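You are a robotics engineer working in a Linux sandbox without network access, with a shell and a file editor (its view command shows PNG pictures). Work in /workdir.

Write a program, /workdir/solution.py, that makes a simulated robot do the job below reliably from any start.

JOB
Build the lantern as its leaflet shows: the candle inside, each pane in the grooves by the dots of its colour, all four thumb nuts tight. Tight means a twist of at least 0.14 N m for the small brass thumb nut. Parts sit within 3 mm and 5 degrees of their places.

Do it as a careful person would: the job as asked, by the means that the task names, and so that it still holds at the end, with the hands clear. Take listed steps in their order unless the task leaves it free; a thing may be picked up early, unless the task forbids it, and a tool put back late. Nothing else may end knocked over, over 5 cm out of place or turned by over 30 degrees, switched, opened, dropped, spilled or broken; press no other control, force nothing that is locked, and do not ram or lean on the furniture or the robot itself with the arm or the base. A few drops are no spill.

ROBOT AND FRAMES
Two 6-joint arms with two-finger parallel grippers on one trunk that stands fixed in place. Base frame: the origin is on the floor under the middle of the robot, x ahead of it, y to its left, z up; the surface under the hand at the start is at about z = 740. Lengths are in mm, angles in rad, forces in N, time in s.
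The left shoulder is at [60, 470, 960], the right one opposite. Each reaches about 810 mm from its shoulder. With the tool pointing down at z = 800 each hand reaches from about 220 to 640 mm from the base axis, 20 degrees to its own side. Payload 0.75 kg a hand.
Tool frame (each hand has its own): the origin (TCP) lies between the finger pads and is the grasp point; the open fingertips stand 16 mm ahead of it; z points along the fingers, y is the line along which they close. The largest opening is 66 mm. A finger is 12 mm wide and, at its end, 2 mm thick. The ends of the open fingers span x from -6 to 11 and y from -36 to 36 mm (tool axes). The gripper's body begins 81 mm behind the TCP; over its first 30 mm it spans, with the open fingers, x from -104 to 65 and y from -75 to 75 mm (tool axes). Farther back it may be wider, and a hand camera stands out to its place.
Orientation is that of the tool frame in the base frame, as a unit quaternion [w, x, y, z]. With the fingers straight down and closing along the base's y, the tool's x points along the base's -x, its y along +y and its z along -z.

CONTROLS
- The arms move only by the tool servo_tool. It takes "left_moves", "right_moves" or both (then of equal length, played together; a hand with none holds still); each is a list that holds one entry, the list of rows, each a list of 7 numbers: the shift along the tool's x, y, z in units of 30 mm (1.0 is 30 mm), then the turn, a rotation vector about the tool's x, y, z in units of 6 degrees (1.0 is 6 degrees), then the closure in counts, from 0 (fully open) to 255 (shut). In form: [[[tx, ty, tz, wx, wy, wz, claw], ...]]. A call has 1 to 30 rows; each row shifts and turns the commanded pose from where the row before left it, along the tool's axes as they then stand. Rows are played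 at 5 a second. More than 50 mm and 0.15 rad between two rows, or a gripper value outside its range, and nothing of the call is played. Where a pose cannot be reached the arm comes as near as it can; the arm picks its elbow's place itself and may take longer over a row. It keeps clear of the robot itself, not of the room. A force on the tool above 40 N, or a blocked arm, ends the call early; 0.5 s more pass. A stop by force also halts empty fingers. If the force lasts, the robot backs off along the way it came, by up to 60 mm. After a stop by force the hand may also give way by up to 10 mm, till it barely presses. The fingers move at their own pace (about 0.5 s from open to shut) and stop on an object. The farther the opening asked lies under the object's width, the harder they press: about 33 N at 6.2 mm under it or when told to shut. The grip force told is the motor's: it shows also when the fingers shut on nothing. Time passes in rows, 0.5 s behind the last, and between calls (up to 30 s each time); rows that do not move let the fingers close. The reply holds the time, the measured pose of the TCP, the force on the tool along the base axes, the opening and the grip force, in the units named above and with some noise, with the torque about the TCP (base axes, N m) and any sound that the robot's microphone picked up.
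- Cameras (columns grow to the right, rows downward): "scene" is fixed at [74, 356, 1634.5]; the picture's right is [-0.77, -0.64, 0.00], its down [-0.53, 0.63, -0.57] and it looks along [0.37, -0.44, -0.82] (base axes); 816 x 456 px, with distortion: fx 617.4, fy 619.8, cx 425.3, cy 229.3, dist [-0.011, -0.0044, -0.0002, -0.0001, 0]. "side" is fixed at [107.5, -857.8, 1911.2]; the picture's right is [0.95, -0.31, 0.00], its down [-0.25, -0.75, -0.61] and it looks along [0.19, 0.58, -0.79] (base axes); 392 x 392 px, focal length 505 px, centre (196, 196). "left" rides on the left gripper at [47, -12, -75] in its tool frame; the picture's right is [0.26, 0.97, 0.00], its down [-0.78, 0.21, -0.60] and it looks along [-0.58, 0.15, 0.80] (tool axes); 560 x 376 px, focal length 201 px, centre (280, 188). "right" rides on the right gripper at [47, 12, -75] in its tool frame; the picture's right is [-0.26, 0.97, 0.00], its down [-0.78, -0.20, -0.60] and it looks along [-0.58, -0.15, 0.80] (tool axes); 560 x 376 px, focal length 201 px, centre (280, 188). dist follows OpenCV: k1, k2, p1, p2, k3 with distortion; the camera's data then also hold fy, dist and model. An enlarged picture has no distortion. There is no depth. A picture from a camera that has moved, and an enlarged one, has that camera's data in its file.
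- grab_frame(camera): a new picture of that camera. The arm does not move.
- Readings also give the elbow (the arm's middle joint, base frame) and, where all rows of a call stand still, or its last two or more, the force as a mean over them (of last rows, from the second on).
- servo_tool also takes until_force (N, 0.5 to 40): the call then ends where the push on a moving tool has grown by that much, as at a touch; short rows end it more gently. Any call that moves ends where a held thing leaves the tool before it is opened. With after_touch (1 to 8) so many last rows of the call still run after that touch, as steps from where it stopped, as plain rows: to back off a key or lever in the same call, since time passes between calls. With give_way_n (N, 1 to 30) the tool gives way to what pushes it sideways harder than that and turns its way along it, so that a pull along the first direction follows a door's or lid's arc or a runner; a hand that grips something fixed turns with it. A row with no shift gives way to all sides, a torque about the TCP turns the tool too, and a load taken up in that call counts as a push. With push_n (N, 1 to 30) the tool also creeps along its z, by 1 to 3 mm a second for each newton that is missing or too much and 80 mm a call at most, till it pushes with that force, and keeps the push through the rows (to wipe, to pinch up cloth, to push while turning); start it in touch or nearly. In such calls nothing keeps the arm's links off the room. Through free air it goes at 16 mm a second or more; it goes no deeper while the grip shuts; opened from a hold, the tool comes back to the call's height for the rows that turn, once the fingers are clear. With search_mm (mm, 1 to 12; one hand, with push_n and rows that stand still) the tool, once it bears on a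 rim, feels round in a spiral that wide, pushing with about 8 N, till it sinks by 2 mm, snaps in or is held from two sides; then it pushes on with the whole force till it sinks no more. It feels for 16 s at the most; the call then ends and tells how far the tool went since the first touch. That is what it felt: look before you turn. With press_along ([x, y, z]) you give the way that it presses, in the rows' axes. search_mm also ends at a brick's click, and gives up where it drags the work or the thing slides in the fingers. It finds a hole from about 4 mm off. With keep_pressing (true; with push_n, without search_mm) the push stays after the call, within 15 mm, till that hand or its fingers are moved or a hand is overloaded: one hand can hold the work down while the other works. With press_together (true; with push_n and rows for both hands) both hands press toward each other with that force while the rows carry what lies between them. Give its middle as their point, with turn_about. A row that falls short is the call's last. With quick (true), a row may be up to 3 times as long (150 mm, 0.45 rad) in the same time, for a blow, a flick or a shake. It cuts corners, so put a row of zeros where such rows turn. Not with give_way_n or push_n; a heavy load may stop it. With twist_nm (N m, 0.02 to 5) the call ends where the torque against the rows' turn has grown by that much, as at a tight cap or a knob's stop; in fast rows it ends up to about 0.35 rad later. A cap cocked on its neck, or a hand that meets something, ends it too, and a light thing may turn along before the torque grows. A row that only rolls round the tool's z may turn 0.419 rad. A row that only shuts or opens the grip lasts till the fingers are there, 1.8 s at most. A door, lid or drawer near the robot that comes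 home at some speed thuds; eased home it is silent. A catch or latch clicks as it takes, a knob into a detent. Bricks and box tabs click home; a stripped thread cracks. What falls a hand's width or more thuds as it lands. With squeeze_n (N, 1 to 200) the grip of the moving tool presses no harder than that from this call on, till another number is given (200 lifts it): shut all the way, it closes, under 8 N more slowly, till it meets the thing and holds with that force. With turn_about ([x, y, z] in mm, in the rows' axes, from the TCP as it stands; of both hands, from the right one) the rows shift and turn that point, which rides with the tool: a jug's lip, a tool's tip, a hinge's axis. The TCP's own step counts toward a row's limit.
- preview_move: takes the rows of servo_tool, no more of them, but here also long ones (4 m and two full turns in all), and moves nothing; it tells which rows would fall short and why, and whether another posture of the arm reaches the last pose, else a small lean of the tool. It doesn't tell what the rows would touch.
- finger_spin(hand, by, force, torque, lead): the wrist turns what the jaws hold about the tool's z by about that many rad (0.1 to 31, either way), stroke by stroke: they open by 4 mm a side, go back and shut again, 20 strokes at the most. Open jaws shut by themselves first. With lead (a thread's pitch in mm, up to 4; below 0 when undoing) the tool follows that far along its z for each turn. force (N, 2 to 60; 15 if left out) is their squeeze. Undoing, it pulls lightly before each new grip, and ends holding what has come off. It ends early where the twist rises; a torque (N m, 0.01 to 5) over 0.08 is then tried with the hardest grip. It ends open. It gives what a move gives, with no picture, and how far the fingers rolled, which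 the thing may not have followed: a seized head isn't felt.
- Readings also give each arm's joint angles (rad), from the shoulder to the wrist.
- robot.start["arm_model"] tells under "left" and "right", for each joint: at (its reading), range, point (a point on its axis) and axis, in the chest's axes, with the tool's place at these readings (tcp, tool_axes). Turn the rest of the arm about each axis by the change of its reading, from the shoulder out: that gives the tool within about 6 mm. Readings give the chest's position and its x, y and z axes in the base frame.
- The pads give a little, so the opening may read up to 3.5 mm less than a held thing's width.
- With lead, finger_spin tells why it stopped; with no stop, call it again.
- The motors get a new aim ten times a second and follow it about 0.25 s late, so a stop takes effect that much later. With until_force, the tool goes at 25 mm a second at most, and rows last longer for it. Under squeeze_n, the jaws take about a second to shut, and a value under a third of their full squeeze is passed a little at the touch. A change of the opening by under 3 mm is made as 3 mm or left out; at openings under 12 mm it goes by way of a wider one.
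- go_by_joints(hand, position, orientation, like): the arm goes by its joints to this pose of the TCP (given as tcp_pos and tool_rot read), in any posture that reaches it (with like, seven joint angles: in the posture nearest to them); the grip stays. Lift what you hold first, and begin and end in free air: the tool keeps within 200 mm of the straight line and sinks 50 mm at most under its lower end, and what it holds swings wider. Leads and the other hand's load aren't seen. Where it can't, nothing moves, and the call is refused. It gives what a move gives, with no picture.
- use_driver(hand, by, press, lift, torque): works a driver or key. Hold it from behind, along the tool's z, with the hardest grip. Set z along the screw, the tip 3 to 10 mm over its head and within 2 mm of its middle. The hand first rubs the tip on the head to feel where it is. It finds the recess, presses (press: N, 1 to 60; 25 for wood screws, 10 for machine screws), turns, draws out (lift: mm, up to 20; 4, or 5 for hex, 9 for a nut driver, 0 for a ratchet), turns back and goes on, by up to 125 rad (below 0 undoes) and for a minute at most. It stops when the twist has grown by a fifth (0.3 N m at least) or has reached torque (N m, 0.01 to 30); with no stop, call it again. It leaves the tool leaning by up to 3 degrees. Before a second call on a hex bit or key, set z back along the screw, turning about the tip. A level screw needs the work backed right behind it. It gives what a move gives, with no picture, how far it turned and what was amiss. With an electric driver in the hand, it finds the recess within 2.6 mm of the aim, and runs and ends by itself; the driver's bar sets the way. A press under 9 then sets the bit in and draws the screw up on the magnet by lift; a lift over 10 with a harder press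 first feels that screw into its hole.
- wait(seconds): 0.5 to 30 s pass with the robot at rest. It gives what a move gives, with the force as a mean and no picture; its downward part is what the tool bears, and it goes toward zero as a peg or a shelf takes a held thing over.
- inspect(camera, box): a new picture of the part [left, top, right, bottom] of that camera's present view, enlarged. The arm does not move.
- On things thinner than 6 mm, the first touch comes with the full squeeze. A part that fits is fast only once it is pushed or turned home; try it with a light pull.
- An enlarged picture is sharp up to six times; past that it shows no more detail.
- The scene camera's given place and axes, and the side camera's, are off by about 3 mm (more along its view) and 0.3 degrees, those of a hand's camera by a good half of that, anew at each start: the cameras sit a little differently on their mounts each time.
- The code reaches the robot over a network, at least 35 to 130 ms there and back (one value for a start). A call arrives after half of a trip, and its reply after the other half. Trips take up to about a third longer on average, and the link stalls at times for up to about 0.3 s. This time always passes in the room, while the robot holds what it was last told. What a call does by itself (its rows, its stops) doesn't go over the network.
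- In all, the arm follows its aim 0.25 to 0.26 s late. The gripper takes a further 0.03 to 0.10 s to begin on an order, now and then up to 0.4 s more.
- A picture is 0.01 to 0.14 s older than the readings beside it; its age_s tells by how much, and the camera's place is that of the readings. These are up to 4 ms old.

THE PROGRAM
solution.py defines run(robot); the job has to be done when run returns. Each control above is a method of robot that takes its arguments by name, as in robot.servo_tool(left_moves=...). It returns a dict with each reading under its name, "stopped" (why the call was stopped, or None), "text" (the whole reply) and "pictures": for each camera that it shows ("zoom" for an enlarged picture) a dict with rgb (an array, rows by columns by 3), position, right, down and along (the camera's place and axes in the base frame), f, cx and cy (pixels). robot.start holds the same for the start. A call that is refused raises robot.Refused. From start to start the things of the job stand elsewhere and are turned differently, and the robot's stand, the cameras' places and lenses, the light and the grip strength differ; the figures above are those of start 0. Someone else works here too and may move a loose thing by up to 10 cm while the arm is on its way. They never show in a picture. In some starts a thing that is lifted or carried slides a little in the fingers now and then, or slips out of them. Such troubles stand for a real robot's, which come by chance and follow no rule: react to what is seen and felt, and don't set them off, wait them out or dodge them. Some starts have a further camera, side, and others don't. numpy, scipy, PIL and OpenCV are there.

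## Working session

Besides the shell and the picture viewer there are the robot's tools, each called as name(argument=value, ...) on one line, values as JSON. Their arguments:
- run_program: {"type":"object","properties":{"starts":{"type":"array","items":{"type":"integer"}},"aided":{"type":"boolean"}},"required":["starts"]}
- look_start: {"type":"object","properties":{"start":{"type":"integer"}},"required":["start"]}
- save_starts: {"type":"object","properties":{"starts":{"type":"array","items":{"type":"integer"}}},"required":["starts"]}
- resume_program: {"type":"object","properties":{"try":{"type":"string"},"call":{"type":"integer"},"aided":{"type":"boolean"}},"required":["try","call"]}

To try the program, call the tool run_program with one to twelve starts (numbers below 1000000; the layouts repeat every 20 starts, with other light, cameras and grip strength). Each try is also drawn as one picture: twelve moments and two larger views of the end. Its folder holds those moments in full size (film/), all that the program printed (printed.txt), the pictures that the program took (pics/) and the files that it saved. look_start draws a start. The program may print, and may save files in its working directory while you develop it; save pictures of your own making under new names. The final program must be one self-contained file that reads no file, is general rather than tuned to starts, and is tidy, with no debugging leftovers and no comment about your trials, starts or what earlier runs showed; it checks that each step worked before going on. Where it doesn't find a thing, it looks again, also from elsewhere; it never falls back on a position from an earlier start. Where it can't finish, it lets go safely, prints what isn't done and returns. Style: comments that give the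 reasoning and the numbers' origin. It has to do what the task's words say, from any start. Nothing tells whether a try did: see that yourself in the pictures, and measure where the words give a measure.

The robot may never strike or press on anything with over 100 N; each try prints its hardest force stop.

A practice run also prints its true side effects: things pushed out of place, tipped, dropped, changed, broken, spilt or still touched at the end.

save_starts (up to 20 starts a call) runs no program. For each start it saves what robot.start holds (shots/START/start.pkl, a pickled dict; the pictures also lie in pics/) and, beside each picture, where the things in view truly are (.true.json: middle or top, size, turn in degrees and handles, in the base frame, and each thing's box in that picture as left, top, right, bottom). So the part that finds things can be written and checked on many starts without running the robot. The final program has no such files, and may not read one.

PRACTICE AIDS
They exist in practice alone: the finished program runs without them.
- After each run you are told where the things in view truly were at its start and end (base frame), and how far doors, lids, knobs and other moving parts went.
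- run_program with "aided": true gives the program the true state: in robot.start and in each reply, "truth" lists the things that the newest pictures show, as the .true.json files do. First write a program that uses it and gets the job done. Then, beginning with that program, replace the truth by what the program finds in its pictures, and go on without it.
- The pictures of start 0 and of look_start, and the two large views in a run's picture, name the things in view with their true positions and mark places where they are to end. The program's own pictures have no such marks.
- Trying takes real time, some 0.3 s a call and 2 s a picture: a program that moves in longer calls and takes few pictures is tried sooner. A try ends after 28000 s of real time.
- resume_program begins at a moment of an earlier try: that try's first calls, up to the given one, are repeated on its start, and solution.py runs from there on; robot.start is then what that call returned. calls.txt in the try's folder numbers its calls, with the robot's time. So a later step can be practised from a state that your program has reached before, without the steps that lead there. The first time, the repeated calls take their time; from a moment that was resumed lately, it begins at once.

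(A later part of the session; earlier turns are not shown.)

```bash
cd /workdir && cat src/p5_bench.py src/p6_plan.py
```

```text
# ----------------------------------------------------------------------------
# The bench: where things are, and how the hands get round them
# ----------------------------------------------------------------------------

UNDER_ROOF = block(66, 66, TABLE - ROOF_TOP, 0)     # no room for a hand, which has to rise from wherever it is


class Thing:
    """A part with its pose as last seen; while a hand has it, held is its pose in the tool's frame."""

    def __init__(self, kind, pose):
        self.kind, self.pose = kind, pose
        self.held = None
        self.fitted = False         # it is in the lantern
        self.done = False           # and needs no more work

    @property
    def place(self):
        return self.pose[:3, 3]


def distances(points, obstacles):
    """From each point to the nearest obstacle."""
    return np.min([solid.distance(apply(inverse(pose), points)) for solid, pose in obstacles], axis=0)


def clearance(parts, obstacles):
    """The narrowest gap between two lists of (solid, pose), counted up to 40 mm."""
    middles = np.array([apply(pose, solid.middle) for solid, pose in parts]).reshape(-1, 3)
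    radii, gap = np.array([solid.radius for solid, _ in parts]), 40.0
    for obstacle in obstacles:
        for k in np.flatnonzero(distances(middles, [obstacle]) - radii < gap):
            gap = min(gap, gap_between(*parts[k], *obstacle))
    return gap


def gripper_at(tool, opening):
    return [(solid, tool) for solid in PALM] + fingers_at(tool, opening)


def solids_at(kind, pose):
    return [(solid, pose) for solid in kind.solids]


def lowest(parts):
    return min(apply(pose, solid.points)[:, 2].min() for solid, pose in parts)


class Bench:
    def __init__(self, robot):
        self.robot = robot
        self.left, self.right = self.arms = Arm(robot, "left"), Arm(robot, "right")
        self.things = []
        self.holders = []
        self.lost = []              # where parts were when they went missing

    def other(self, arm):
        return self.left if arm is self.right else self.right

    def all_of(self, kind):
        return [thing for thing in self.things if thing.kind is kind]

    @property
    def base(self):
        return self.all_of(BASE)[0]

    @property
    def roof(self):
        return self.all_of(ROOF)[0]

    def obstacles(self, but=()):
        solids = list(self.holders)
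        for thing in self.things:
            if thing not in but and thing.held is None:
                solids += solids_at(thing.kind, thing.pose)
                solids += [(UNDER_ROOF, thing.pose)] * (thing.kind is ROOF and thing.fitted)
        return solids

    def hand_at(self, arm, tool):
        """The gripper and its load."""
        load = solids_at(arm.thing.kind, tool @ arm.thing.held) if arm.thing else []
        return gripper_at(tool, arm.width) + load

    # --- getting about ---

    def rest_pose(self, arm, bend=1):
        """Out of the way in front of the shoulder; with the wrist bent up, the fingers point ahead."""
        if bend > 0:
            return frame((290, arm.sign * 420, 1020), tool_axes(-arm.sign * 0.3))
        return frame((470, arm.sign * 290, 1030), tool_axes(-arm.sign * 0.4, 1.36))

    def park(self, arm):
        """Take a hand out of the way; the other one goes first if it stands between."""
        bend = np.sign(arm.q[4])
        if norm((arm.pose - self.rest_pose(arm, bend))[:3, 3]) < 30:
            return
        if self.route(arm, self.rest_pose(arm, bend), bend) is None:
            other = self.other(arm)
            self.travel(other, self.rest_pose(other, np.sign(other.q[4])), np.sign(other.q[4]))
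        self.travel(arm, self.rest_pose(arm, bend), bend)

    def use(self, arm):
        """Make room for a hand."""
        self.park(self.other(arm))

    def route(self, arm, goal, bend):
        """Up, across and down, as low as is clear by 15 mm, else where it is clearest; None if there is no way.

        Nothing on the table overhangs, so only the other hand can be in the way of the upright legs.
        """
        other = self.other(arm)
        other_hand, ways = self.hand_at(other, other.pose), []
        obstacles = self.obstacles() + other_hand
        for top in np.arange(min(arm.pose[2, 3], goal[2, 3]), 1160, 20):
            up, down = (arm.column(pose, UP * max(top - pose[2, 3], 0), bend) for pose in (arm.pose, goal))
            if not (up and down):
                continue
            gap = min(clearance(self.hand_at(arm, arm.pose_at(q)), other_hand) for q in up + down)
            for q in up[-1:] + arm.swing(up[-1], down[-1], 100):
                if gap > 7:
                    hand = self.hand_at(arm, arm.pose_at(q))
                    gap = min(gap, lowest(hand) - TABLE - 5, clearance(hand, obstacles))
            if gap > 7:
                ways.append((gap, up[1:] + arm.swing(up[-1], down[-1]) + down[-2::-1] + down[:1]))
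            if gap > 15:
                break
        return max(ways, key=lambda way: way[0], default=(0, None))[1]

    def travel(self, arm, goal, bend=1):
        if np.sign(arm.q[4]) != bend:
            self.park(arm)
            arm.go_by_joints(arm.angles_for(self.rest_pose(arm, bend), bend))
        path = self.route(arm, goal, bend)
        if path is None:
            raise Trouble(f"the {arm.side} hand has no free way to {goal[:3, 3].round()}")
        arm.follow(path)

    def lookout(self, arm, target, height=1110, heading=0.0, back=40):
        """Take the camera to the given height, as nearly over the target as the arm gets; tells whether it could.

        The fingers leave a band from -7 to 31 degrees off the tool's axis free; the target goes in its middle.
        """
        self.use(arm)
        ahead = about_z(heading)[:, 0]
        eye = np.array([*(target - back * ahead)[:2], height])
        for _ in range(20):
            axes = tool_axes(heading, np.arctan2((target - eye) @ ahead, height - target[2]) - 0.21)
            pose = frame(eye - axes @ arm.mount[:3, 3], axes)
            if (arm.angles_for(pose, 1, 590) is not None
                    and clearance(self.hand_at(arm, pose), self.obstacles()) > 25):
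                self.travel(arm, pose)
                return True
            eye -= 20 * unit((eye - arm.shoulder) * FLAT)
        return False

    # --- finding things ---

    def measure(self, arm, kind, guess, half=14):
        """Enlarge the picture round a standing part: its pose, or None if it isn't there.

        The colour cues find it roughly, unless the camera looks from as low as the part itself.
        """
        view = arm.look(np.vstack([apply(guess, kind.shape) + half * shift for shift in circle(1, 0, 4)]), 1.05)
        rough = guess
        if view.camera[2, 3] > apply(guess, kind.shape)[:, 2].max() + 30:
            yaws = yaw_of(guess) + np.arange(-2, 3) * 0.05 if kind.period > 2 else None
            score, rough = spot(kind, view, guess[:3, 3], half, yaws)[0]
            if score < kind.score:
                return None
        if kind.dots is not None:
            pose, count = fit_dots(view, rough, kind.dots)
            return upright(*pose[:2, 3], guess[2, 3], yaw_of(pose)) if count >= 15 else None
        others = [(solid, pose) for solid, pose in self.obstacles()
                  if solid not in kind.solids or norm(pose[:2, 3] - rough[:2, 3]) > 25]
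        if kind.holder and guess[2, 3] > TABLE + 3:
            others.append((kind.holder, rough))
        # A post's cues tell little of its turn, and its place only within about 10 mm.
        turns, spread = ((0, 0.52, -0.52), (6, 6, 0.3, 0, 0, 0.18)) if kind is POST else \
            ((0,), (3, 3, 0.3, 0, 0, 0.05 * bool(kind.period)))
        pose, share = max((fit_outline(view, rough @ upright(0, 0, 0, yaw), kind, spread, others=others)
                           for yaw in turns), key=lambda fit: fit[1])
        return upright(*pose[:2, 3], guess[2, 3], yaw_of(pose)) if share > kind.share else None

    def lose(self, thing, place):
        self.things.remove(thing)
        self.lost.append(place * FLAT + UP * (TABLE + 20))

    def look_again(self, arm, thing):
        """Measure a standing part anew; tells how far it was from where it was thought to be."""
        before = thing.pose
        pose = self.measure(arm, thing.kind, before)
        if pose is None:
            self.lose(thing, thing.place)
            raise Trouble(f"the {thing.kind.name} isn't at {thing.place[:2].round()} any more")
        turned = wrapped(yaw_of(pose) - yaw_of(before), thing.kind.period or 1e-9)
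        thing.pose = upright(*pose[:3, 3], yaw_of(before) + turned)
        return norm(thing.place - before[:3, 3])

    def confirm(self, arm, thing):
        """Look at a new find from closer by. Patterns on the floor shift with the viewpoint and drop out."""
        for heading in (0.0, -arm.sign * 0.7):
            self.lookout(arm, thing.place + UP * 30, 1035, heading, back=50)
            pose = self.measure(arm, thing.kind, thing.pose)
            if pose is not None and norm(pose[:3, 3] - thing.place) < 9:
                thing.pose = pose
                self.holders += [(thing.kind.holder, pose)] * bool(thing.kind.holder)
                return
        self.things.remove(thing)

    def search(self, arm, target, kinds, half=150):
        """From where the hand is, add the parts of these kinds that are missing and stand round the target."""
        view = arm.look(target + corners((-half, -half * 1.3, 0), (half, half * 1.3, 0)), 0.8)
        known = len(self.things)
        for kind in kinds:
            if len(self.all_of(kind)) == kind.count:
                continue
            middle = np.r_[target[:2], kind.level]
            if kind is LEAFLET:
                score, pose = spot(kind, view, middle, half, np.arange(-0.5, 0.5, 0.03))[0]
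                self.things += [Thing(kind, pose)] * (score > kind.score)
                continue
            for score, guess in spot(kind, view, middle, half, count=kind.count + 1):
                if (score > kind.score and len(self.all_of(kind)) < kind.count and self.is_new(kind, guess)
                        and view.sees(apply(guess, [kind.shape.mean(axis=0)]), self.obstacles())[0]):
                    pose = self.measure(arm, kind, guess)
                    if pose is not None and self.is_new(kind, pose):
                        self.things.append(Thing(kind, pose))
        for thing in sorted(self.things[known:], key=lambda thing: thing.place[1]):
            if thing.kind is not LEAFLET:
                self.confirm(arm, thing)

    def is_new(self, kind, pose):
        return all(norm((thing.place - pose[:3, 3])[:2]) > max(kind.width, 15) for thing in self.all_of(kind))

    def missing(self):
        return [kind for kind in KINDS if len(self.all_of(kind)) < kind.count]

    def survey(self, middle):
        """Look over the table till every part is known: first round where one went missing,
        then in rows to either side of the middle, and all that a second time from other sides."""
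        for heading, shift, back in ((0, 0, 60), (0.5, 110, 140)):
            looks = [(arm, place, back) for place in self.lost
                     for arm in sorted(self.arms, key=lambda arm: norm(place - arm.shoulder))]
            for arm, sideways in ((self.right, (-140, -360)), (self.left, (80, 300))):
                # The hand stays this side of the middle, as the leaflet stands behind it.
                looks += [(arm, middle * FLAT + (x, y + arm.sign * shift, TABLE + 30), max(back, x + 20))
                          for k, y in enumerate(sideways) for x in (-110, 20, 150)[::1 - 2 * k]]
            for arm, target, distance in looks:
                if self.missing() and self.lookout(arm, target, heading=-arm.sign * heading, back=distance):
                    self.search(arm, target, KINDS)
        if self.missing() == [LEAFLET]:     # it is only an obstacle: take all behind the parts for it
            edge = max(apply(pose, solid.points)[:, 0].max() for solid, pose in self.obstacles())
            self.things.append(Thing(LEAFLET, upright(edge + 10, middle[1], TABLE)))
        if self.missing():
            raise Trouble("not found: " + ", ".join(kind.name for kind in self.missing()))
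        self.lost = []

# ----------------------------------------------------------------------------
# Planning: grips, free spots, and where the lantern is built
# ----------------------------------------------------------------------------

FINGER_ROOM = 7.0       # beside a part, for each open finger
TILTS = (0.2, -0.2, 0.4, -0.4, 0.6, -0.6)
# The nuts are turned, and all parts are set in, with the fingers straight down. With a post
# held over a rod the wrist is 210 mm above the shoulder, which leaves this much reach.
WORK_REACH = 556.0
PARTING = 85.0          # how far the left hand draws back after a hand-over, to be clear of the right one
LANTERN = block(66, 66, -22, 142)
BASE_RIM = four_ways(np.linspace((66, -66, -17), (66, 66, -17), 18))


def backed(tool, distance):
    return tool @ frame(-UP * distance)


def hover_distance(kind):
    """How far back from its grip the fingertips clear a part by 20 mm."""
    top = max(solid.points[:, 2].max() for solid in kind.solids)
    return top - kind.hold[0] - kind.hold[1] + 16 + 20


def holds(kind, tilts, at=None):
    """Ways to hold a part, as the tool's poses in its frame.

    The tool tilts only about the line on which the fingers close, so the pads stay upright.
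    at is another point to grip: how far off the middle, the way the fingers point, and how high.
    """
    lead, height = at or (0, kind.hold[0])
    tools = [backed(frame((lead * np.sign(tilt), 0, height), tool_axes(0, tilt)), kind.hold[1]) for tilt in tilts]
    # A tilted fingertip comes down on its corner.
    return [raised(tool, max(TABLE + 2.2 - kind.level - lowest(fingers_at(tool, 0)), 0)) for tool in tools]


def grips(arm, kind, pose, ways, obstacles, bend=1):
    """The tool's poses for clear grips on a standing part, held in one of the given ways; the easiest first."""
    hover, tight = hover_distance(kind), []
    headings = yaw_of(pose) + np.arange(0, 6.2, kind.period if kind.holder else np.pi / 8)
    for way in ways:
        found = []
        for heading in headings:
            tool = upright(*pose[:3, 3], heading) @ way
            q = arm.angles_for(tool, bend, 594)
            if q is not None and bend * q[4] > 0.4 and is_smooth([q, arm.angles_for(backed(tool, hover), bend, 602)]):
                found.append((0.3 * abs(q[5]) + abs(q[3]), tool))
        for _, tool in sorted(found, key=lambda option: option[0]):
            gap = clearance([part for back in (0, hover / 2, hover)
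                             for part in gripper_at(backed(tool, back), kind.width + 2 * FINGER_ROOM)], obstacles)
            if gap > 9:
                yield tool
            elif gap > 3.5:
                tight.append((gap, tool))
    for _, tool in sorted(tight, key=lambda option: -option[0]):
        yield tool


def can_grip(*arguments):
    return next(grips(*arguments), None) is not None


def towed(pose, rod, step):
    """The base after one of its rods is pulled a short way.

    It swings in behind the rod like a trailer; its friction acts about 75 mm from its middle.
    """
    lever = pose[:3, :3] @ rod
    yaw = yaw_of(pose) + (lever[0] * step[1] - lever[1] * step[0]) / (lever @ lever + 75 ** 2)
    return upright(*(pose[:3, 3] + lever + step - about_z(yaw) @ rod), yaw)


class Planner(Bench):
    table = None

    def find_table(self):
        """The leaflet stands square on the table, so the rectangle round the things is sure to be table."""
        square = self.all_of(LEAFLET)[0].pose
        points = np.vstack([apply(inverse(square) @ pose, solid.points)
                            for solid, pose in self.obstacles(self.all_of(LEAFLET))])
        return [(Solid(corners(points.min(axis=0) - UP * 99, points.max(axis=0))), square)]

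    def farthest_rod(self, pose):
        return norm((apply(pose, RODS) - self.right.shoulder)[:, :2]).max()

    def small_things(self):
        return [thing for thing in self.things if thing.kind in (NUT, CANDLE) and not thing.fitted]

    def tows_from(self, start, stuck, steps=None):
        """Pulls that end on a good stand, or after so many steps of 10 mm: [(cost, rod, the base's poses)].

        On a good stand the right hand reaches all rods, and there is room for
        the gripper's rail at the small parts that are stuck in narrow places.
        Short pulls are best, and such as keep on the table, clear of the roof and the holders.
        """
        def good(pose):
            return (self.farthest_rod(pose) < WORK_REACH - 8
                    and all(norm(apply(pose, BASE_RIM) - thing.place).min() > 90 for thing in stuck))

        movable = [thing for thing in self.small_things() if thing not in stuck]
        fixed, plans = self.obstacles([self.base, *movable]) + [(TRUNK[0], np.eye(4))], []
        ways = bearing(self.right.shoulder - start[:3, 3]) + np.radians(np.arange(-80, 61, 10))
        for rod, way, curve in itertools.product(RODS, ways, [0] if steps else [0, -0.05, 0.05]):
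            if unit(start[:3, :3] @ rod) @ about_z(way)[:, 0] < 0.3:
                continue
            poses = [start]
            while len(poses) <= (steps or 27) and (len(poses) < 3 or not good(poses[-1])):
                poses.append(towed(poses[-1], rod, 10 * about_z(way + curve * len(poses))[:, 0]))
            if steps or good(poses[-1]):
                rim = np.vstack([apply(pose, BASE_RIM) for pose in poses[2:]])
                gap, overhang = distances(rim, fixed).min(), distances(rim, self.table).max()
                in_way = sum(norm(rim - thing.place).min() < 32 for thing in movable)
                cost = 10 * len(poses) + 25 * in_way + 10 * max(22 - gap, 0) + 8 * max(overhang, 0)
                plans += [(cost + 200 * abs(curve), rod, poses)] * int(gap > 3 and overhang < 30)
        return sorted(plans, key=lambda plan: plan[0])

    def tow_grip(self, rod, poses):
        """The right tool's poses for a pull, or None. The rod is held low, so that the base doesn't tip."""
        height, ahead = BASE.hold
        points = [apply(pose, rod + UP * height) for pose in poses]
        obstacles, options = self.obstacles([self.base]), []
        for tilt, swerve in itertools.product((0.45, 0.55, 0.7), np.arange(-6, 7) * 0.2):
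            axes = tool_axes(bearing(points[0] - points[-1]) + swerve, tilt)
            tools = [backed(frame(point, axes), ahead) for point in points]
            # The arm gives about 6 mm under the pull, so it is sent that much farther.
            tools.append(frame(6 * unit(points[-1] - points[-2])) @ tools[-1])
            stops = [(backed(tools[0], 45), poses[0]), *zip(tools[::3], poses[::3]),
                     (tools[-1], poses[-1]), (backed(tools[-1], 45), poses[-1])]
            if is_smooth([self.right.angles_for(tool, 1) for tool, _ in stops]):
                gap = min(clearance([(solid, tool) for solid in PALM], obstacles + solids_at(BASE, pose))
                          for tool, pose in stops)
                options += [(min(gap, 18) - 5 * abs(swerve), tools)] * int(gap > 5)
        return max(options, key=lambda option: option[0], default=(0, None))[1]

    def plan_tow(self, stuck):
        """One pull, or two where no single one is roomy: [(rod, the base's poses)]; empty if there is no way."""
        def best(plans, count):
            return list(itertools.islice((plan for plan in plans[:40] if self.tow_grip(*plan[1:])), count))

        plans = [(cost, [pull]) for cost, *pull in best(self.tows_from(self.base.pose, stuck), 1)]
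        if not plans or plans[0][0] > 450:
            for _, rod, poses in best(self.tows_from(self.base.pose, stuck, steps=5), 10):
                plans += [(cost + 120, [(rod, poses), pull])
                          for cost, *pull in best(self.tows_from(poses[-1], stuck), 1)]
        return min(plans, key=lambda plan: plan[0], default=(0, []))[1]

    def carries(self, thing):
        """The arms and holds with which a small part can be taken as things stand now."""
        return [(arm, way) for way in holds(thing.kind, (0, *TILTS)) for arm in (self.right, self.left)
                if can_grip(arm, thing.kind, thing.pose, [way], self.obstacles([thing]))]

    def takers(self, kind):
        """Arms and holds from the handiest on: only with the first can a part be set into the lantern."""
        return (self.right, holds(kind, [0])), (self.right, holds(kind, TILTS)), (self.left, holds(kind, (0, *TILTS)))

    def obstacles_by_then(self, thing, stand):
        """What will stand round a small part when its turn comes, with the base on the given stand; None means now."""
        if stand is None:
            return self.obstacles([thing])
        if thing.kind is CANDLE:
            return self.obstacles([thing, self.base]) + solids_at(BASE, stand)
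        gone = [other for other in self.things if other is thing or other.kind not in (NUT, LEAFLET)]
        return self.obstacles(gone) + [(LANTERN, stand)]

    def handiness(self, thing, stand=None):
        """How many of the takers will fail at a small part."""
        obstacles = self.obstacles_by_then(thing, stand)
        works = (can_grip(arm, thing.kind, thing.pose, ways, obstacles) for arm, ways in self.takers(thing.kind))
        return next((k for k, does in enumerate(works) if does), 3)

    def free_spots(self, kind, obstacles):
        """Spots on the table with room for a part; roomy ones near the right arm first."""
        radius = norm(kind.shape[:, :2]).max()
        grid = np.array([(x, y, TABLE + 5) for x in range(220, 620, 16) for y in range(-620, 300, 16)])
        room = distances(grid, obstacles) - radius
        usable = (room > 14) & (distances(grid * FLAT + UP * (TABLE - 50), self.table) < -radius)
        cost = norm(grid - self.right.shoulder) - 6 * np.minimum(room, 40)
        return [upright(x, y, TABLE if kind.holder else kind.level) for x, y, _ in grid[usable][np.argsort(cost[usable])]]

    def plan_ferry(self, thing, stand, keep_free, takers):
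        """How to carry a small part to a free spot: (arm, hold, spot).

        The spot is the handiest that one carry gets it to, for the first so many takers.
        """
        kind, now, later = thing.kind, self.obstacles([thing]), self.obstacles_by_then(thing, stand)
        spots, carries = self.free_spots(kind, [*now, *keep_free, *later]), self.carries(thing)
        # A pull ends up to a centimetre off its plan, so a spot with that much to spare goes first.
        spare = [] if stand is None else [[(block(76, 76, -22, 142), stand)]]
        for more, (taker, ways), spot in itertools.product(spare + [[]], self.takers(kind)[:takers], spots):
            if can_grip(taker, kind, spot, ways, later + more):
                for carrier, way in carries:
                    if can_grip(carrier, kind, spot, [way], now):
                        return carrier, way, spot
        raise Trouble(f"the {kind.name} can't be carried to a free spot")

    def plan_hand_over(self, pane):
        """Where the left hand holds a pane out: (the left tool, the right tool's hover and grip in the pane's frame).

        It is over the table, as low and as upright as is clear, and well inside the reach of both.
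        """
        # The camera's end of the right gripper is the shorter, so that one faces the left gripper.
        # Where that slants up, the right one comes in along the pane's edge, or leans away as well.
        facing, left = np.sign(inverse(pane.held)[0, 2]), gripper_at(inverse(pane.held), pane.kind.width)
        for lean, shift in ((0, 0), (0, 20), (0.1, 40), (0.22, 40)):
            grip = frame((10 * facing, 0, pane.kind.hold[0]), tool_axes((1 - facing) * np.pi / 2, -lean))
            hover = frame((shift * facing, 0, 0)) @ backed(grip, hover_distance(pane.kind))
            if min(clearance(gripper_at(tool, 17), left) for tool in (grip, hover, raised(hover, 40))) > 11:
                break
        options = []
        for x, y, z in itertools.product(range(280, 480, 30), range(-100, 130, 40), (890, 940, 1000)):
            if distances(np.array([x, y, TABLE - 50]), self.table) > -45:
                continue
            outward = bearing((x, y) - self.right.shoulder[:2])
            for tilt, spin in itertools.product((0, 0.25, 0.5), np.arange(-2.6, 2.7, 0.37)):
                taker = frame((x, y, z), tool_axes(outward, tilt) @ about_z(spin))
                giver = taker @ inverse(grip) @ inverse(pane.held)
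                q = self.left.angles_for(giver, -1, 575)
                if (q is not None and q[4] < -0.5 and is_smooth([q, self.left.angles_for(backed(giver, PARTING + 10), -1)])
                        and is_smooth([self.right.angles_for(tool, 1, 585) for tool in (taker, giver @ pane.held @ hover)])):
                    options.append((z + 100 * tilt + 30 * abs(q[3]), giver, taker))
        obstacles = self.obstacles()
        for _, giver, taker in sorted(options, key=lambda option: option[0]):
            parts = [part for tool in (giver, backed(giver, PARTING), taker) for part in gripper_at(tool, 17)]
            parts += solids_at(pane.kind, giver @ pane.held)
            if lowest(parts) > TABLE + 25 and clearance(parts, obstacles) > 22:
                return giver, hover, grip
        raise Trouble("there is no room to hand a pane over")
```

```bash
cd /workdir && cat src/p7_hands.py
```

```text
# ----------------------------------------------------------------------------
# Handling: taking, carrying, handing over and setting in
# ----------------------------------------------------------------------------

# The pads fix a part sideways; along them it may shift and swing.
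PLAY_IN_HAND = np.array([2.5, 0.4, 2.5, 0.012, 0.05, 0.012])
# Every part has a lead-in of 1.3 mm or more, so these aims leave no gap between them.
SIDE_AIMS = 1.2 * np.array([(0, 0, 0), (0, 1, 0), (0, -1, 0), (1, 0, 0), (-1, 0, 0), (0, 0, 0)])
WRIST_TURN = 2.85       # to either side, just inside the last joint's range
WRIST_FRICTION = 0.025  # N m, as read while that joint turns freely


def centred(held, kind):
    """A pose in the tool's frame, after the closing fingers have pushed the part to their middle."""
    return frame((0, -apply(held, UP * kind.hold[0])[1], 0)) @ held


def is_gripped(arm, kind):
    """The pads give by up to 3.5 mm, and by about 1 mm on a pane."""
    return max(kind.width - 4, 0.8) < arm.width < kind.width + 2


class Hands(Planner):
    # --- looking ---

    def note_base(self, pose):
        """The base has been seen at this pose; what is fitted to it goes along."""
        change = upright(*pose[:2, 3], BASE_TOP, yaw_of(pose)) @ inverse(self.base.pose)
        for thing in self.things:
            if thing.fitted or thing is self.base:
                thing.pose = change @ thing.pose

    def look_at_base(self, arm):
        """Measure the base anew. Returns its pose just as this camera sees it, the arm's errors included."""
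        view = arm.look(apply(self.base.pose, RODS * 1.4), 1.15)
        pose, count = fit_dots_near(view, self.base.pose, BASE_DOTS)
        if count < 18:
            raise Trouble("the base's dots don't show")
        self.note_base(pose)
        return pose

    def look_at_roof(self, arm):
        """The same by the dots of the fitted roof, which hides the base from above."""
        view = arm.look(apply(self.roof.pose, RODS * 1.1), 1.15)
        pose, count = fit_dots_near(view, self.roof.pose, ROOF_DOTS)
        if count < 10:
            raise Trouble("the roof's dots don't show")
        base = pose @ inverse(self.roof.pose) @ self.base.pose
        self.note_base(base)
        return base

    def visit_base(self, arm):
        """Measure the base from over a corner, where two rows of its dots show even with the panes in."""
        heading = 0.45 + wrapped(yaw_of(self.base.pose) + np.pi / 4 - 0.45, np.pi / 2)
        self.lookout(arm, self.base.place + UP * 40, 1050, heading, back=150)
        if not self.roof.fitted:
            self.look_at_base(arm)
            return
        # The roof has a millimetre of play on the rods, so the two are measured apart.
        roof = self.look_at_roof(arm) @ inverse(self.base.pose) @ self.roof.pose
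        self.look_at_base(arm)
        self.roof.pose = upright(*roof[:2, 3], ROOF_TOP, yaw_of(roof))
        if abs(roof[2, 3] - ROOF_TOP) > 2.5:
            raise Trouble("the roof doesn't lie on the posts")

    def search_base(self, arm):
        """Look from above for a base that isn't where it was."""
        self.lookout(arm, self.base.place)
        guess = spot(BASE, arm.look(), self.base.place, 150)[0][1]
        pose = sight_base(arm.look(apply(guess, RODS * 1.4), 1.4), guess, 20)
        if pose is None:
            raise Trouble("the base isn't to be seen")
        self.note_base(pose)

    def look_at_load(self, arm):
        """Measure how the part sits in the fingers."""
        thing, kind = arm.thing, arm.thing.kind
        view = arm.look(apply(arm.pose @ thing.held, kind.shape), 1.85 if kind is NUT else 1.25)
        guess = view.tool @ thing.held
        if kind.dots is not None:
            pose, count = fit_dots(view, guess, kind.dots)
            if count >= 10:
                thing.held = inverse(view.tool) @ pose
                return
        # The outline of a squat, round part says too little of its lean.
        play = PLAY_IN_HAND * ([1, 1, 1, 1, 1, 1] if kind.period else [1, 1, 1, 0.02, 0.02, 0])
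        for slack in (1, 2.5):
            pose, share = fit_outline(view, guess, kind, play * slack, backed(view.tool, -kind.hold[1]))
            if share > 0.4:
                thing.held = inverse(view.tool) @ pose
                return
        raise Trouble(f"the {kind.name} doesn't show in the {arm.side} hand")

    def look_at_offer(self, pane, grip):
        """Measure with the right hand's camera where the left hand holds a pane."""
        guess = self.left.pose @ pane.held
        view = self.right.look(apply(guess, pane.kind.shape), 1.3)
        pane.pose, share = fit_outline(view, guess, pane.kind, (2, 2, 1, 0.008, 0.008, 0.015),
                                       guess @ grip, gripper_at(self.left.pose, self.left.width))
        if share < 0.4:
            raise Trouble(f"the right hand doesn't see the {pane.kind.name} held out to it")

    def look_at_fitted(self, arm, thing, spread=(0.7, 0.7, 2.5, 0, 0, 0)):
        """The pose of a part in the lantern, and the share of its outline that shows there."""
        view = arm.look(apply(thing.pose, thing.kind.shape), 2 if thing.kind is NUT else 1.2)
        others = [part for other in self.things if other.fitted and other is not thing and thing.kind is not NUT
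                  for part in solids_at(other.kind, other.pose)]
        return fit_outline(view, thing.pose, thing.kind, spread, others=others)

    # --- taking and putting down ---

    def close_on(self, arm, thing, tool):
        """From a pose behind the grip, go in and shut the fingers."""
        kind = thing.kind
        arm.move(backed(tool, 2), 70)
        arm.trim(tool, UP * kind.hold[1], across=1.2, height=1.0, lean_deg=1.0, yaw_deg=1.2 if kind.holder else 9)
        arm.set_fingers(0)
        if not is_gripped(arm, kind):
            width = arm.width
            self.let_go(arm, kind)
            raise Trouble(f"the fingers shut to {width:.0f} mm on the {kind.name}")
        if not kind.period:     # a round part takes its turn from the tool
            thing.pose = upright(*thing.place, bearing(tool[:3, 1]) - np.pi / 2)
        thing.held = centred(inverse(arm.pose) @ thing.pose, kind)
        arm.thing = thing

    def let_go(self, arm, kind, back=None):
        arm.thing = None
        arm.set_fingers(max(kind.width, arm.width) + 2 * FINGER_ROOM)
        self.rise(arm, back or hover_distance(kind), arm.pose[:3, 2])

    def rise(self, arm, distance, against=-UP):
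        """Draw straight back; inwards or less far where the arm is too short for that."""
        paths = (arm.column(arm.pose, -share * distance * against, np.sign(arm.q[4]), 18) for share in (1, 0.8, 0.6))
        path = next(filter(None, paths), None)
        arm.follow(path and path + path[-1:])
        if not arm.aim_known:
            arm.go_by_joints(arm.q)

    def take(self, arm, thing, ways, bend=1):
        """Pick up a standing part with one of the given holds."""
        kind = thing.kind
        self.use(arm)
        arm.set_fingers(kind.width + 2 * FINGER_ROOM)
        for _ in range(3):
            tool = next(grips(arm, kind, thing.pose, ways, self.obstacles([thing]), bend), None)
            if tool is None:
                raise Trouble(f"the {arm.side} hand has no clear grip on the {kind.name}")
            on_part = inverse(thing.pose) @ tool
            self.travel(arm, backed(tool, hover_distance(kind)), bend)
            if self.look_again(arm, thing) < 3:
                break
        self.close_on(arm, thing, thing.pose @ on_part)
        self.rise(arm, 40)
        self.look_at_load(arm)

    def height_over(self, arm, seated):
        return (arm.pose @ arm.thing.held)[2, 3] - seated[2, 3]

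    def stand_on(self, arm, seated):
        """Lower the held part in small steps till the arm stays behind: something bears it then.

        A step is 6 mrad at the shoulder, which makes the push 7 to 20 N. Tells how high the part stands.
        """
        step = 0.006 * norm((arm.pose[:3, 3] - arm.shoulder)[:2])
        sent = height = self.height_over(arm, seated)
        while height - sent < 1.3 * step:
            if height < -6:
                raise Trouble(f"nothing bears the {arm.thing.kind.name} at {seated[:2, 3].round()}")
            sent -= step
            arm.move(raised(seated, sent) @ inverse(arm.thing.held), learn=False)
            height = self.height_over(arm, seated)
        arm.relax()
        return height

    def put_down(self, arm, spots):
        """Stand the held part on the first of the spots that the hand gets to; tells whether there was one."""
        thing, bend, obstacles = arm.thing, np.sign(arm.q[4]), self.obstacles()
        tools = (tool for spot in spots for tool in grips(arm, thing.kind, spot, [inverse(thing.held)], obstacles, bend))
        tool = next(tools, None)
        if tool is None:
            return False
        level = (tool @ thing.held)[2, 3]
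        self.travel(arm, raised(tool, 20), bend)
        self.look_at_load(arm)
        pose = tool @ thing.held
        pose = upright(*pose[:2, 3], level, yaw_of(pose))
        arm.move(raised(pose, 2) @ inverse(thing.held), 40)
        self.stand_on(arm, pose)
        thing.pose, thing.held = pose, None
        self.let_go(arm, thing.kind)
        self.look_again(arm, thing)
        return True

    def set_aside(self, arm):
        """Put the held part on the table: back where it stood there, or on a free spot."""
        thing = arm.thing
        spots = self.free_spots(thing.kind, self.obstacles())
        self.use(arm)
        return self.put_down(arm, spots if thing.kind.holder or thing.place[2] > BASE_TOP else [thing.pose, *spots])

    def ferry(self, thing, stand=None, keep_free=(), takers=3):
        arm, way, spot = self.plan_ferry(thing, stand, keep_free, takers)
        self.take(arm, thing, [way])
        # The part sits a little otherwise in the fingers than planned, so the spot gives a little too.
        if not self.put_down(arm, [spot, *(frame(shift) @ spot for radius in (4, 8) for shift in circle(radius, 0, 8))]):
            raise Trouble(f"the {thing.kind.name}'s new spot is out of reach")

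    def hand_over(self, pane):
        """The right hand takes a pane by its top edge from the left one, which holds it by a side."""
        left, right, kind = self.left, self.right, pane.kind
        self.use(left)
        giver, hover, grip = self.plan_hand_over(pane)
        self.travel(left, giver, -1)
        self.look_at_load(left)
        right.set_fingers(kind.width + 2 * FINGER_ROOM)
        self.travel(right, left.pose @ pane.held @ hover)
        self.look_at_offer(pane, grip)
        self.close_on(right, pane, pane.pose @ grip)
        self.let_go(left, kind, PARTING)
        self.look_at_load(right)

    # --- the base ---

    def tow(self, rod, poses):
        """Slide the base along the given poses by a rod, unless it isn't at the first of them any more."""
        arm, tools = self.right, self.tow_grip(rod, poses)
        self.visit_base(arm)
        if not tools or norm(self.base.place - poses[0][:3, 3]) > 3:
            return
        arm.set_fingers(BASE.width + 2 * FINGER_ROOM + 6)
        self.travel(arm, backed(tools[0], 45))
        arm.move(tools[0], 60)
        arm.trim(tools[0], across=2, height=3, lean_deg=2, yaw_deg=9)
        arm.set_fingers(0)
        if not is_gripped(arm, BASE):
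            raise Trouble("the fingers missed the base's rod")
        arm.follow([arm.angles_for(tool, 1, FULL_STRETCH) for tool in tools[1:] + tools[-1:]], learn=False)
        arm.relax()
        self.note_base(frame((arm.pose - tools[-2])[:3, 3]) @ poses[-1])
        self.let_go(arm, BASE, 45)
        self.search_base(arm)

    # --- setting in ---

    def easiest(self, arm, places, entry):
        """Of poses in the base's frame that are all right for the held part, the one that suits the arm best.

        places has each with a cost of its own, in radians of the wrist's turn.
        """
        thing, options = arm.thing, []
        for place, cost in places:
            tool = self.base.pose @ place @ inverse(thing.held)
            path = [arm.angles_for(raised(tool, height), 1, FULL_STRETCH) for height in (entry + 10, entry / 2, 0)]
            if is_smooth(path) and abs(path[0][5]) < WRIST_TURN:
                gap = clearance(gripper_at(tool, thing.kind.width + 2 * FINGER_ROOM), self.obstacles())
                options.append((cost + abs(path[0][5]) + 2 * abs(path[0][3]) + max(12 - gap, 0), place))
        if not options:
            raise Trouble(f"the {thing.kind.name}'s place is out of reach")
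        return min(options, key=lambda option: option[0])[1]

    def shoulder_step(self, arm, distance):
        """The turn of the shoulder alone that lowers the hand by about a distance."""
        return np.eye(6)[1] * distance / norm((arm.pose[:3, 3] - arm.shoulder)[:2])

    def aim(self, arm, place, entry, locate, **tolerances):
        """Hold the part just over its entry, such that the shoulder alone takes it in.

        Joints that aren't moved stay put by their friction, so that last bit
        of the way is exact. Returns the part's seated pose as the camera sees it.
        """
        thing = arm.thing
        for turn_number in range(4):
            seated = locate(arm) @ place
            self.look_at_load(arm)
            tip = thing.held[:3, 3]
            q = arm.angles_for(raised(seated, entry) @ inverse(thing.held), 1, FULL_STRETCH + 1)
            if q is None:
                raise Trouble(f"the {thing.kind.name}'s place is out of reach")
            goal, before = arm.pose_at(q - self.shoulder_step(arm, 6)), arm.q
            if norm(goal[:3, 3] - arm.pose[:3, 3]) > 8:
                arm.move(raised(goal, 2), 50)
            if arm.trim(goal, tip, **tolerances) and norm(arm.q - before) < 0.02 + 0.02 * turn_number:
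                break
        return seated

    def enter(self, arm, places, entry, locate, floor=0.0, **tolerances):
        """Bring the held part over its place and start it in, no lower than the floor.

        entry is its height where it meets the lead-in; locate measures the base's pose.
        Returns the place that was chosen, and the part's seated pose.
        """
        thing, place = arm.thing, self.easiest(arm, places, entry)
        self.use(arm)
        self.travel(arm, raised(self.base.pose @ place, entry + 15) @ inverse(thing.held))
        for shift in SIDE_AIMS:
            seated = self.aim(arm, place @ frame(shift), entry, locate, **tolerances) @ frame(-shift)
            step = self.shoulder_step(arm, self.height_over(arm, seated) - max(entry - 9.5, floor - 2))
            arm.follow([arm.q + step * share for share in (0.1, 0.4, 0.7, 1, 1)], learn=False)
            if self.height_over(arm, seated) < max(entry - 5, floor + 1.5):
                return place, seated
            self.rise(arm, 14)
        raise Trouble(f"the {thing.kind.name} won't go in")

    def set_in(self, arm, places, entry, locate, **tolerances):
        """Lower the held part into the lantern till it stands, and let go."""
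        thing = arm.thing
        place, seated = self.enter(arm, places, entry, locate, **tolerances)
        home = seated @ inverse(thing.held)
        if entry > 30:
            arm.move(raised(home, 12), 55, learn=False)
            arm.trim(raised(home, 12), across=1.5, height=4, lean_deg=1.2, yaw_deg=1.5, tries=4)
        if self.height_over(arm, seated) > 3:
            arm.move(raised(home, 1), 30, learn=False)
        # The camera sees a held pane almost along its height, and so knows that only within 2 mm.
        height = self.stand_on(arm, seated)
        if height > (4.5 if thing.kind in PANES.values() else 2.2):
            raise Trouble(f"the {thing.kind.name} stands {height:.0f} mm too high")
        thing.pose, thing.held = self.base.pose @ place, None
        thing.fitted = thing.done = True
        self.let_go(arm, thing.kind)
        if thing.kind is not ROOF:
            self.look_at_fitted(arm, thing)

    # --- the nuts ---

    def look_at_nut(self, arm, nut):
        """Measure a nut on its rod; tells whether it is there."""
        for height in (0.7, 4):
            pose, share = self.look_at_fitted(arm, nut, (2, 2, height, 0, 0, 0))
            if share > 0.4:
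                nut.pose = pose
                return True
        return False

    def grip_nut_anew(self, arm, nut):
        """Let go of a nut on its rod, turn the wrist back, and take it again in the middle of the pads."""
        arm.set_fingers(NUT.width + 12)
        arm.roll(-WRIST_TURN - arm.aim[5])
        if not self.look_at_nut(arm, nut):
            raise Trouble("the nut doesn't show on its rod")
        # The fingertips stay 2.5 mm over the roof, so that the knurled rim ends up between the pads.
        goal = frame((*nut.place[:2], ROOF_TOP + 18.5), tool_axes(bearing(arm.pose[:3, 1]) - np.pi / 2))
        if nut.place[2] > ROOF_TOP + NUT_START + 3:
            nut.fitted = False
            self.close_on(arm, nut, raised(goal, nut.place[2] - ROOF_TOP))
            raise Trouble("the nut hasn't taken its thread")
        if norm(goal[:3, 3] - arm.pose[:3, 3]) > 8:
            arm.move(raised(goal, 2), 50)
        if norm(goal[:3, 3] - arm.pose[:3, 3]) > 2:
            arm.trim(goal, across=0.8, height=1.0, lean_deg=1.5, yaw_deg=9)
            arm.relax()
        arm.set_fingers(0)
        if not is_gripped(arm, NUT):
            raise Trouble("the fingers missed the nut on its rod")

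    def twist(self, arm):
        """Turn the nut on in small steps, till the pads slip; tells the torque that it then holds."""
        readings = []
        for _ in range(5):
            arm.roll(0.1)
            readings.append(-arm.pose[:3, 2] @ arm.reply[arm.side + "_ft_torque"])
        return np.mean(readings[2:]) - WRIST_FRICTION

    def screw_down(self, arm, nut):
        """Run a nut down in strokes of the wrist, and tighten it as hard as the fingers can. Tells the torque."""
        torque = 0.0
        for _ in range(14):
            before = arm.q[5]
            stiff = arm.roll(WRIST_TURN - arm.aim[5], twist_nm=0.08)
            nut.pose[2, 3] = max(nut.place[2] - PITCH * (arm.q[5] - before) / (2 * np.pi), ROOF_TOP)
            self.grip_nut_anew(arm, nut)
            if stiff and nut.place[2] < ROOF_TOP + 1.5:
                for _ in range(3):
                    torque = self.twist(arm)
                    if torque > TIGHT * 1.15:
                        return torque
                    self.grip_nut_anew(arm, nut)
                if torque > TIGHT:
                    return torque
        raise Trouble(f"a nut holds only {torque:.2f} N m")
```

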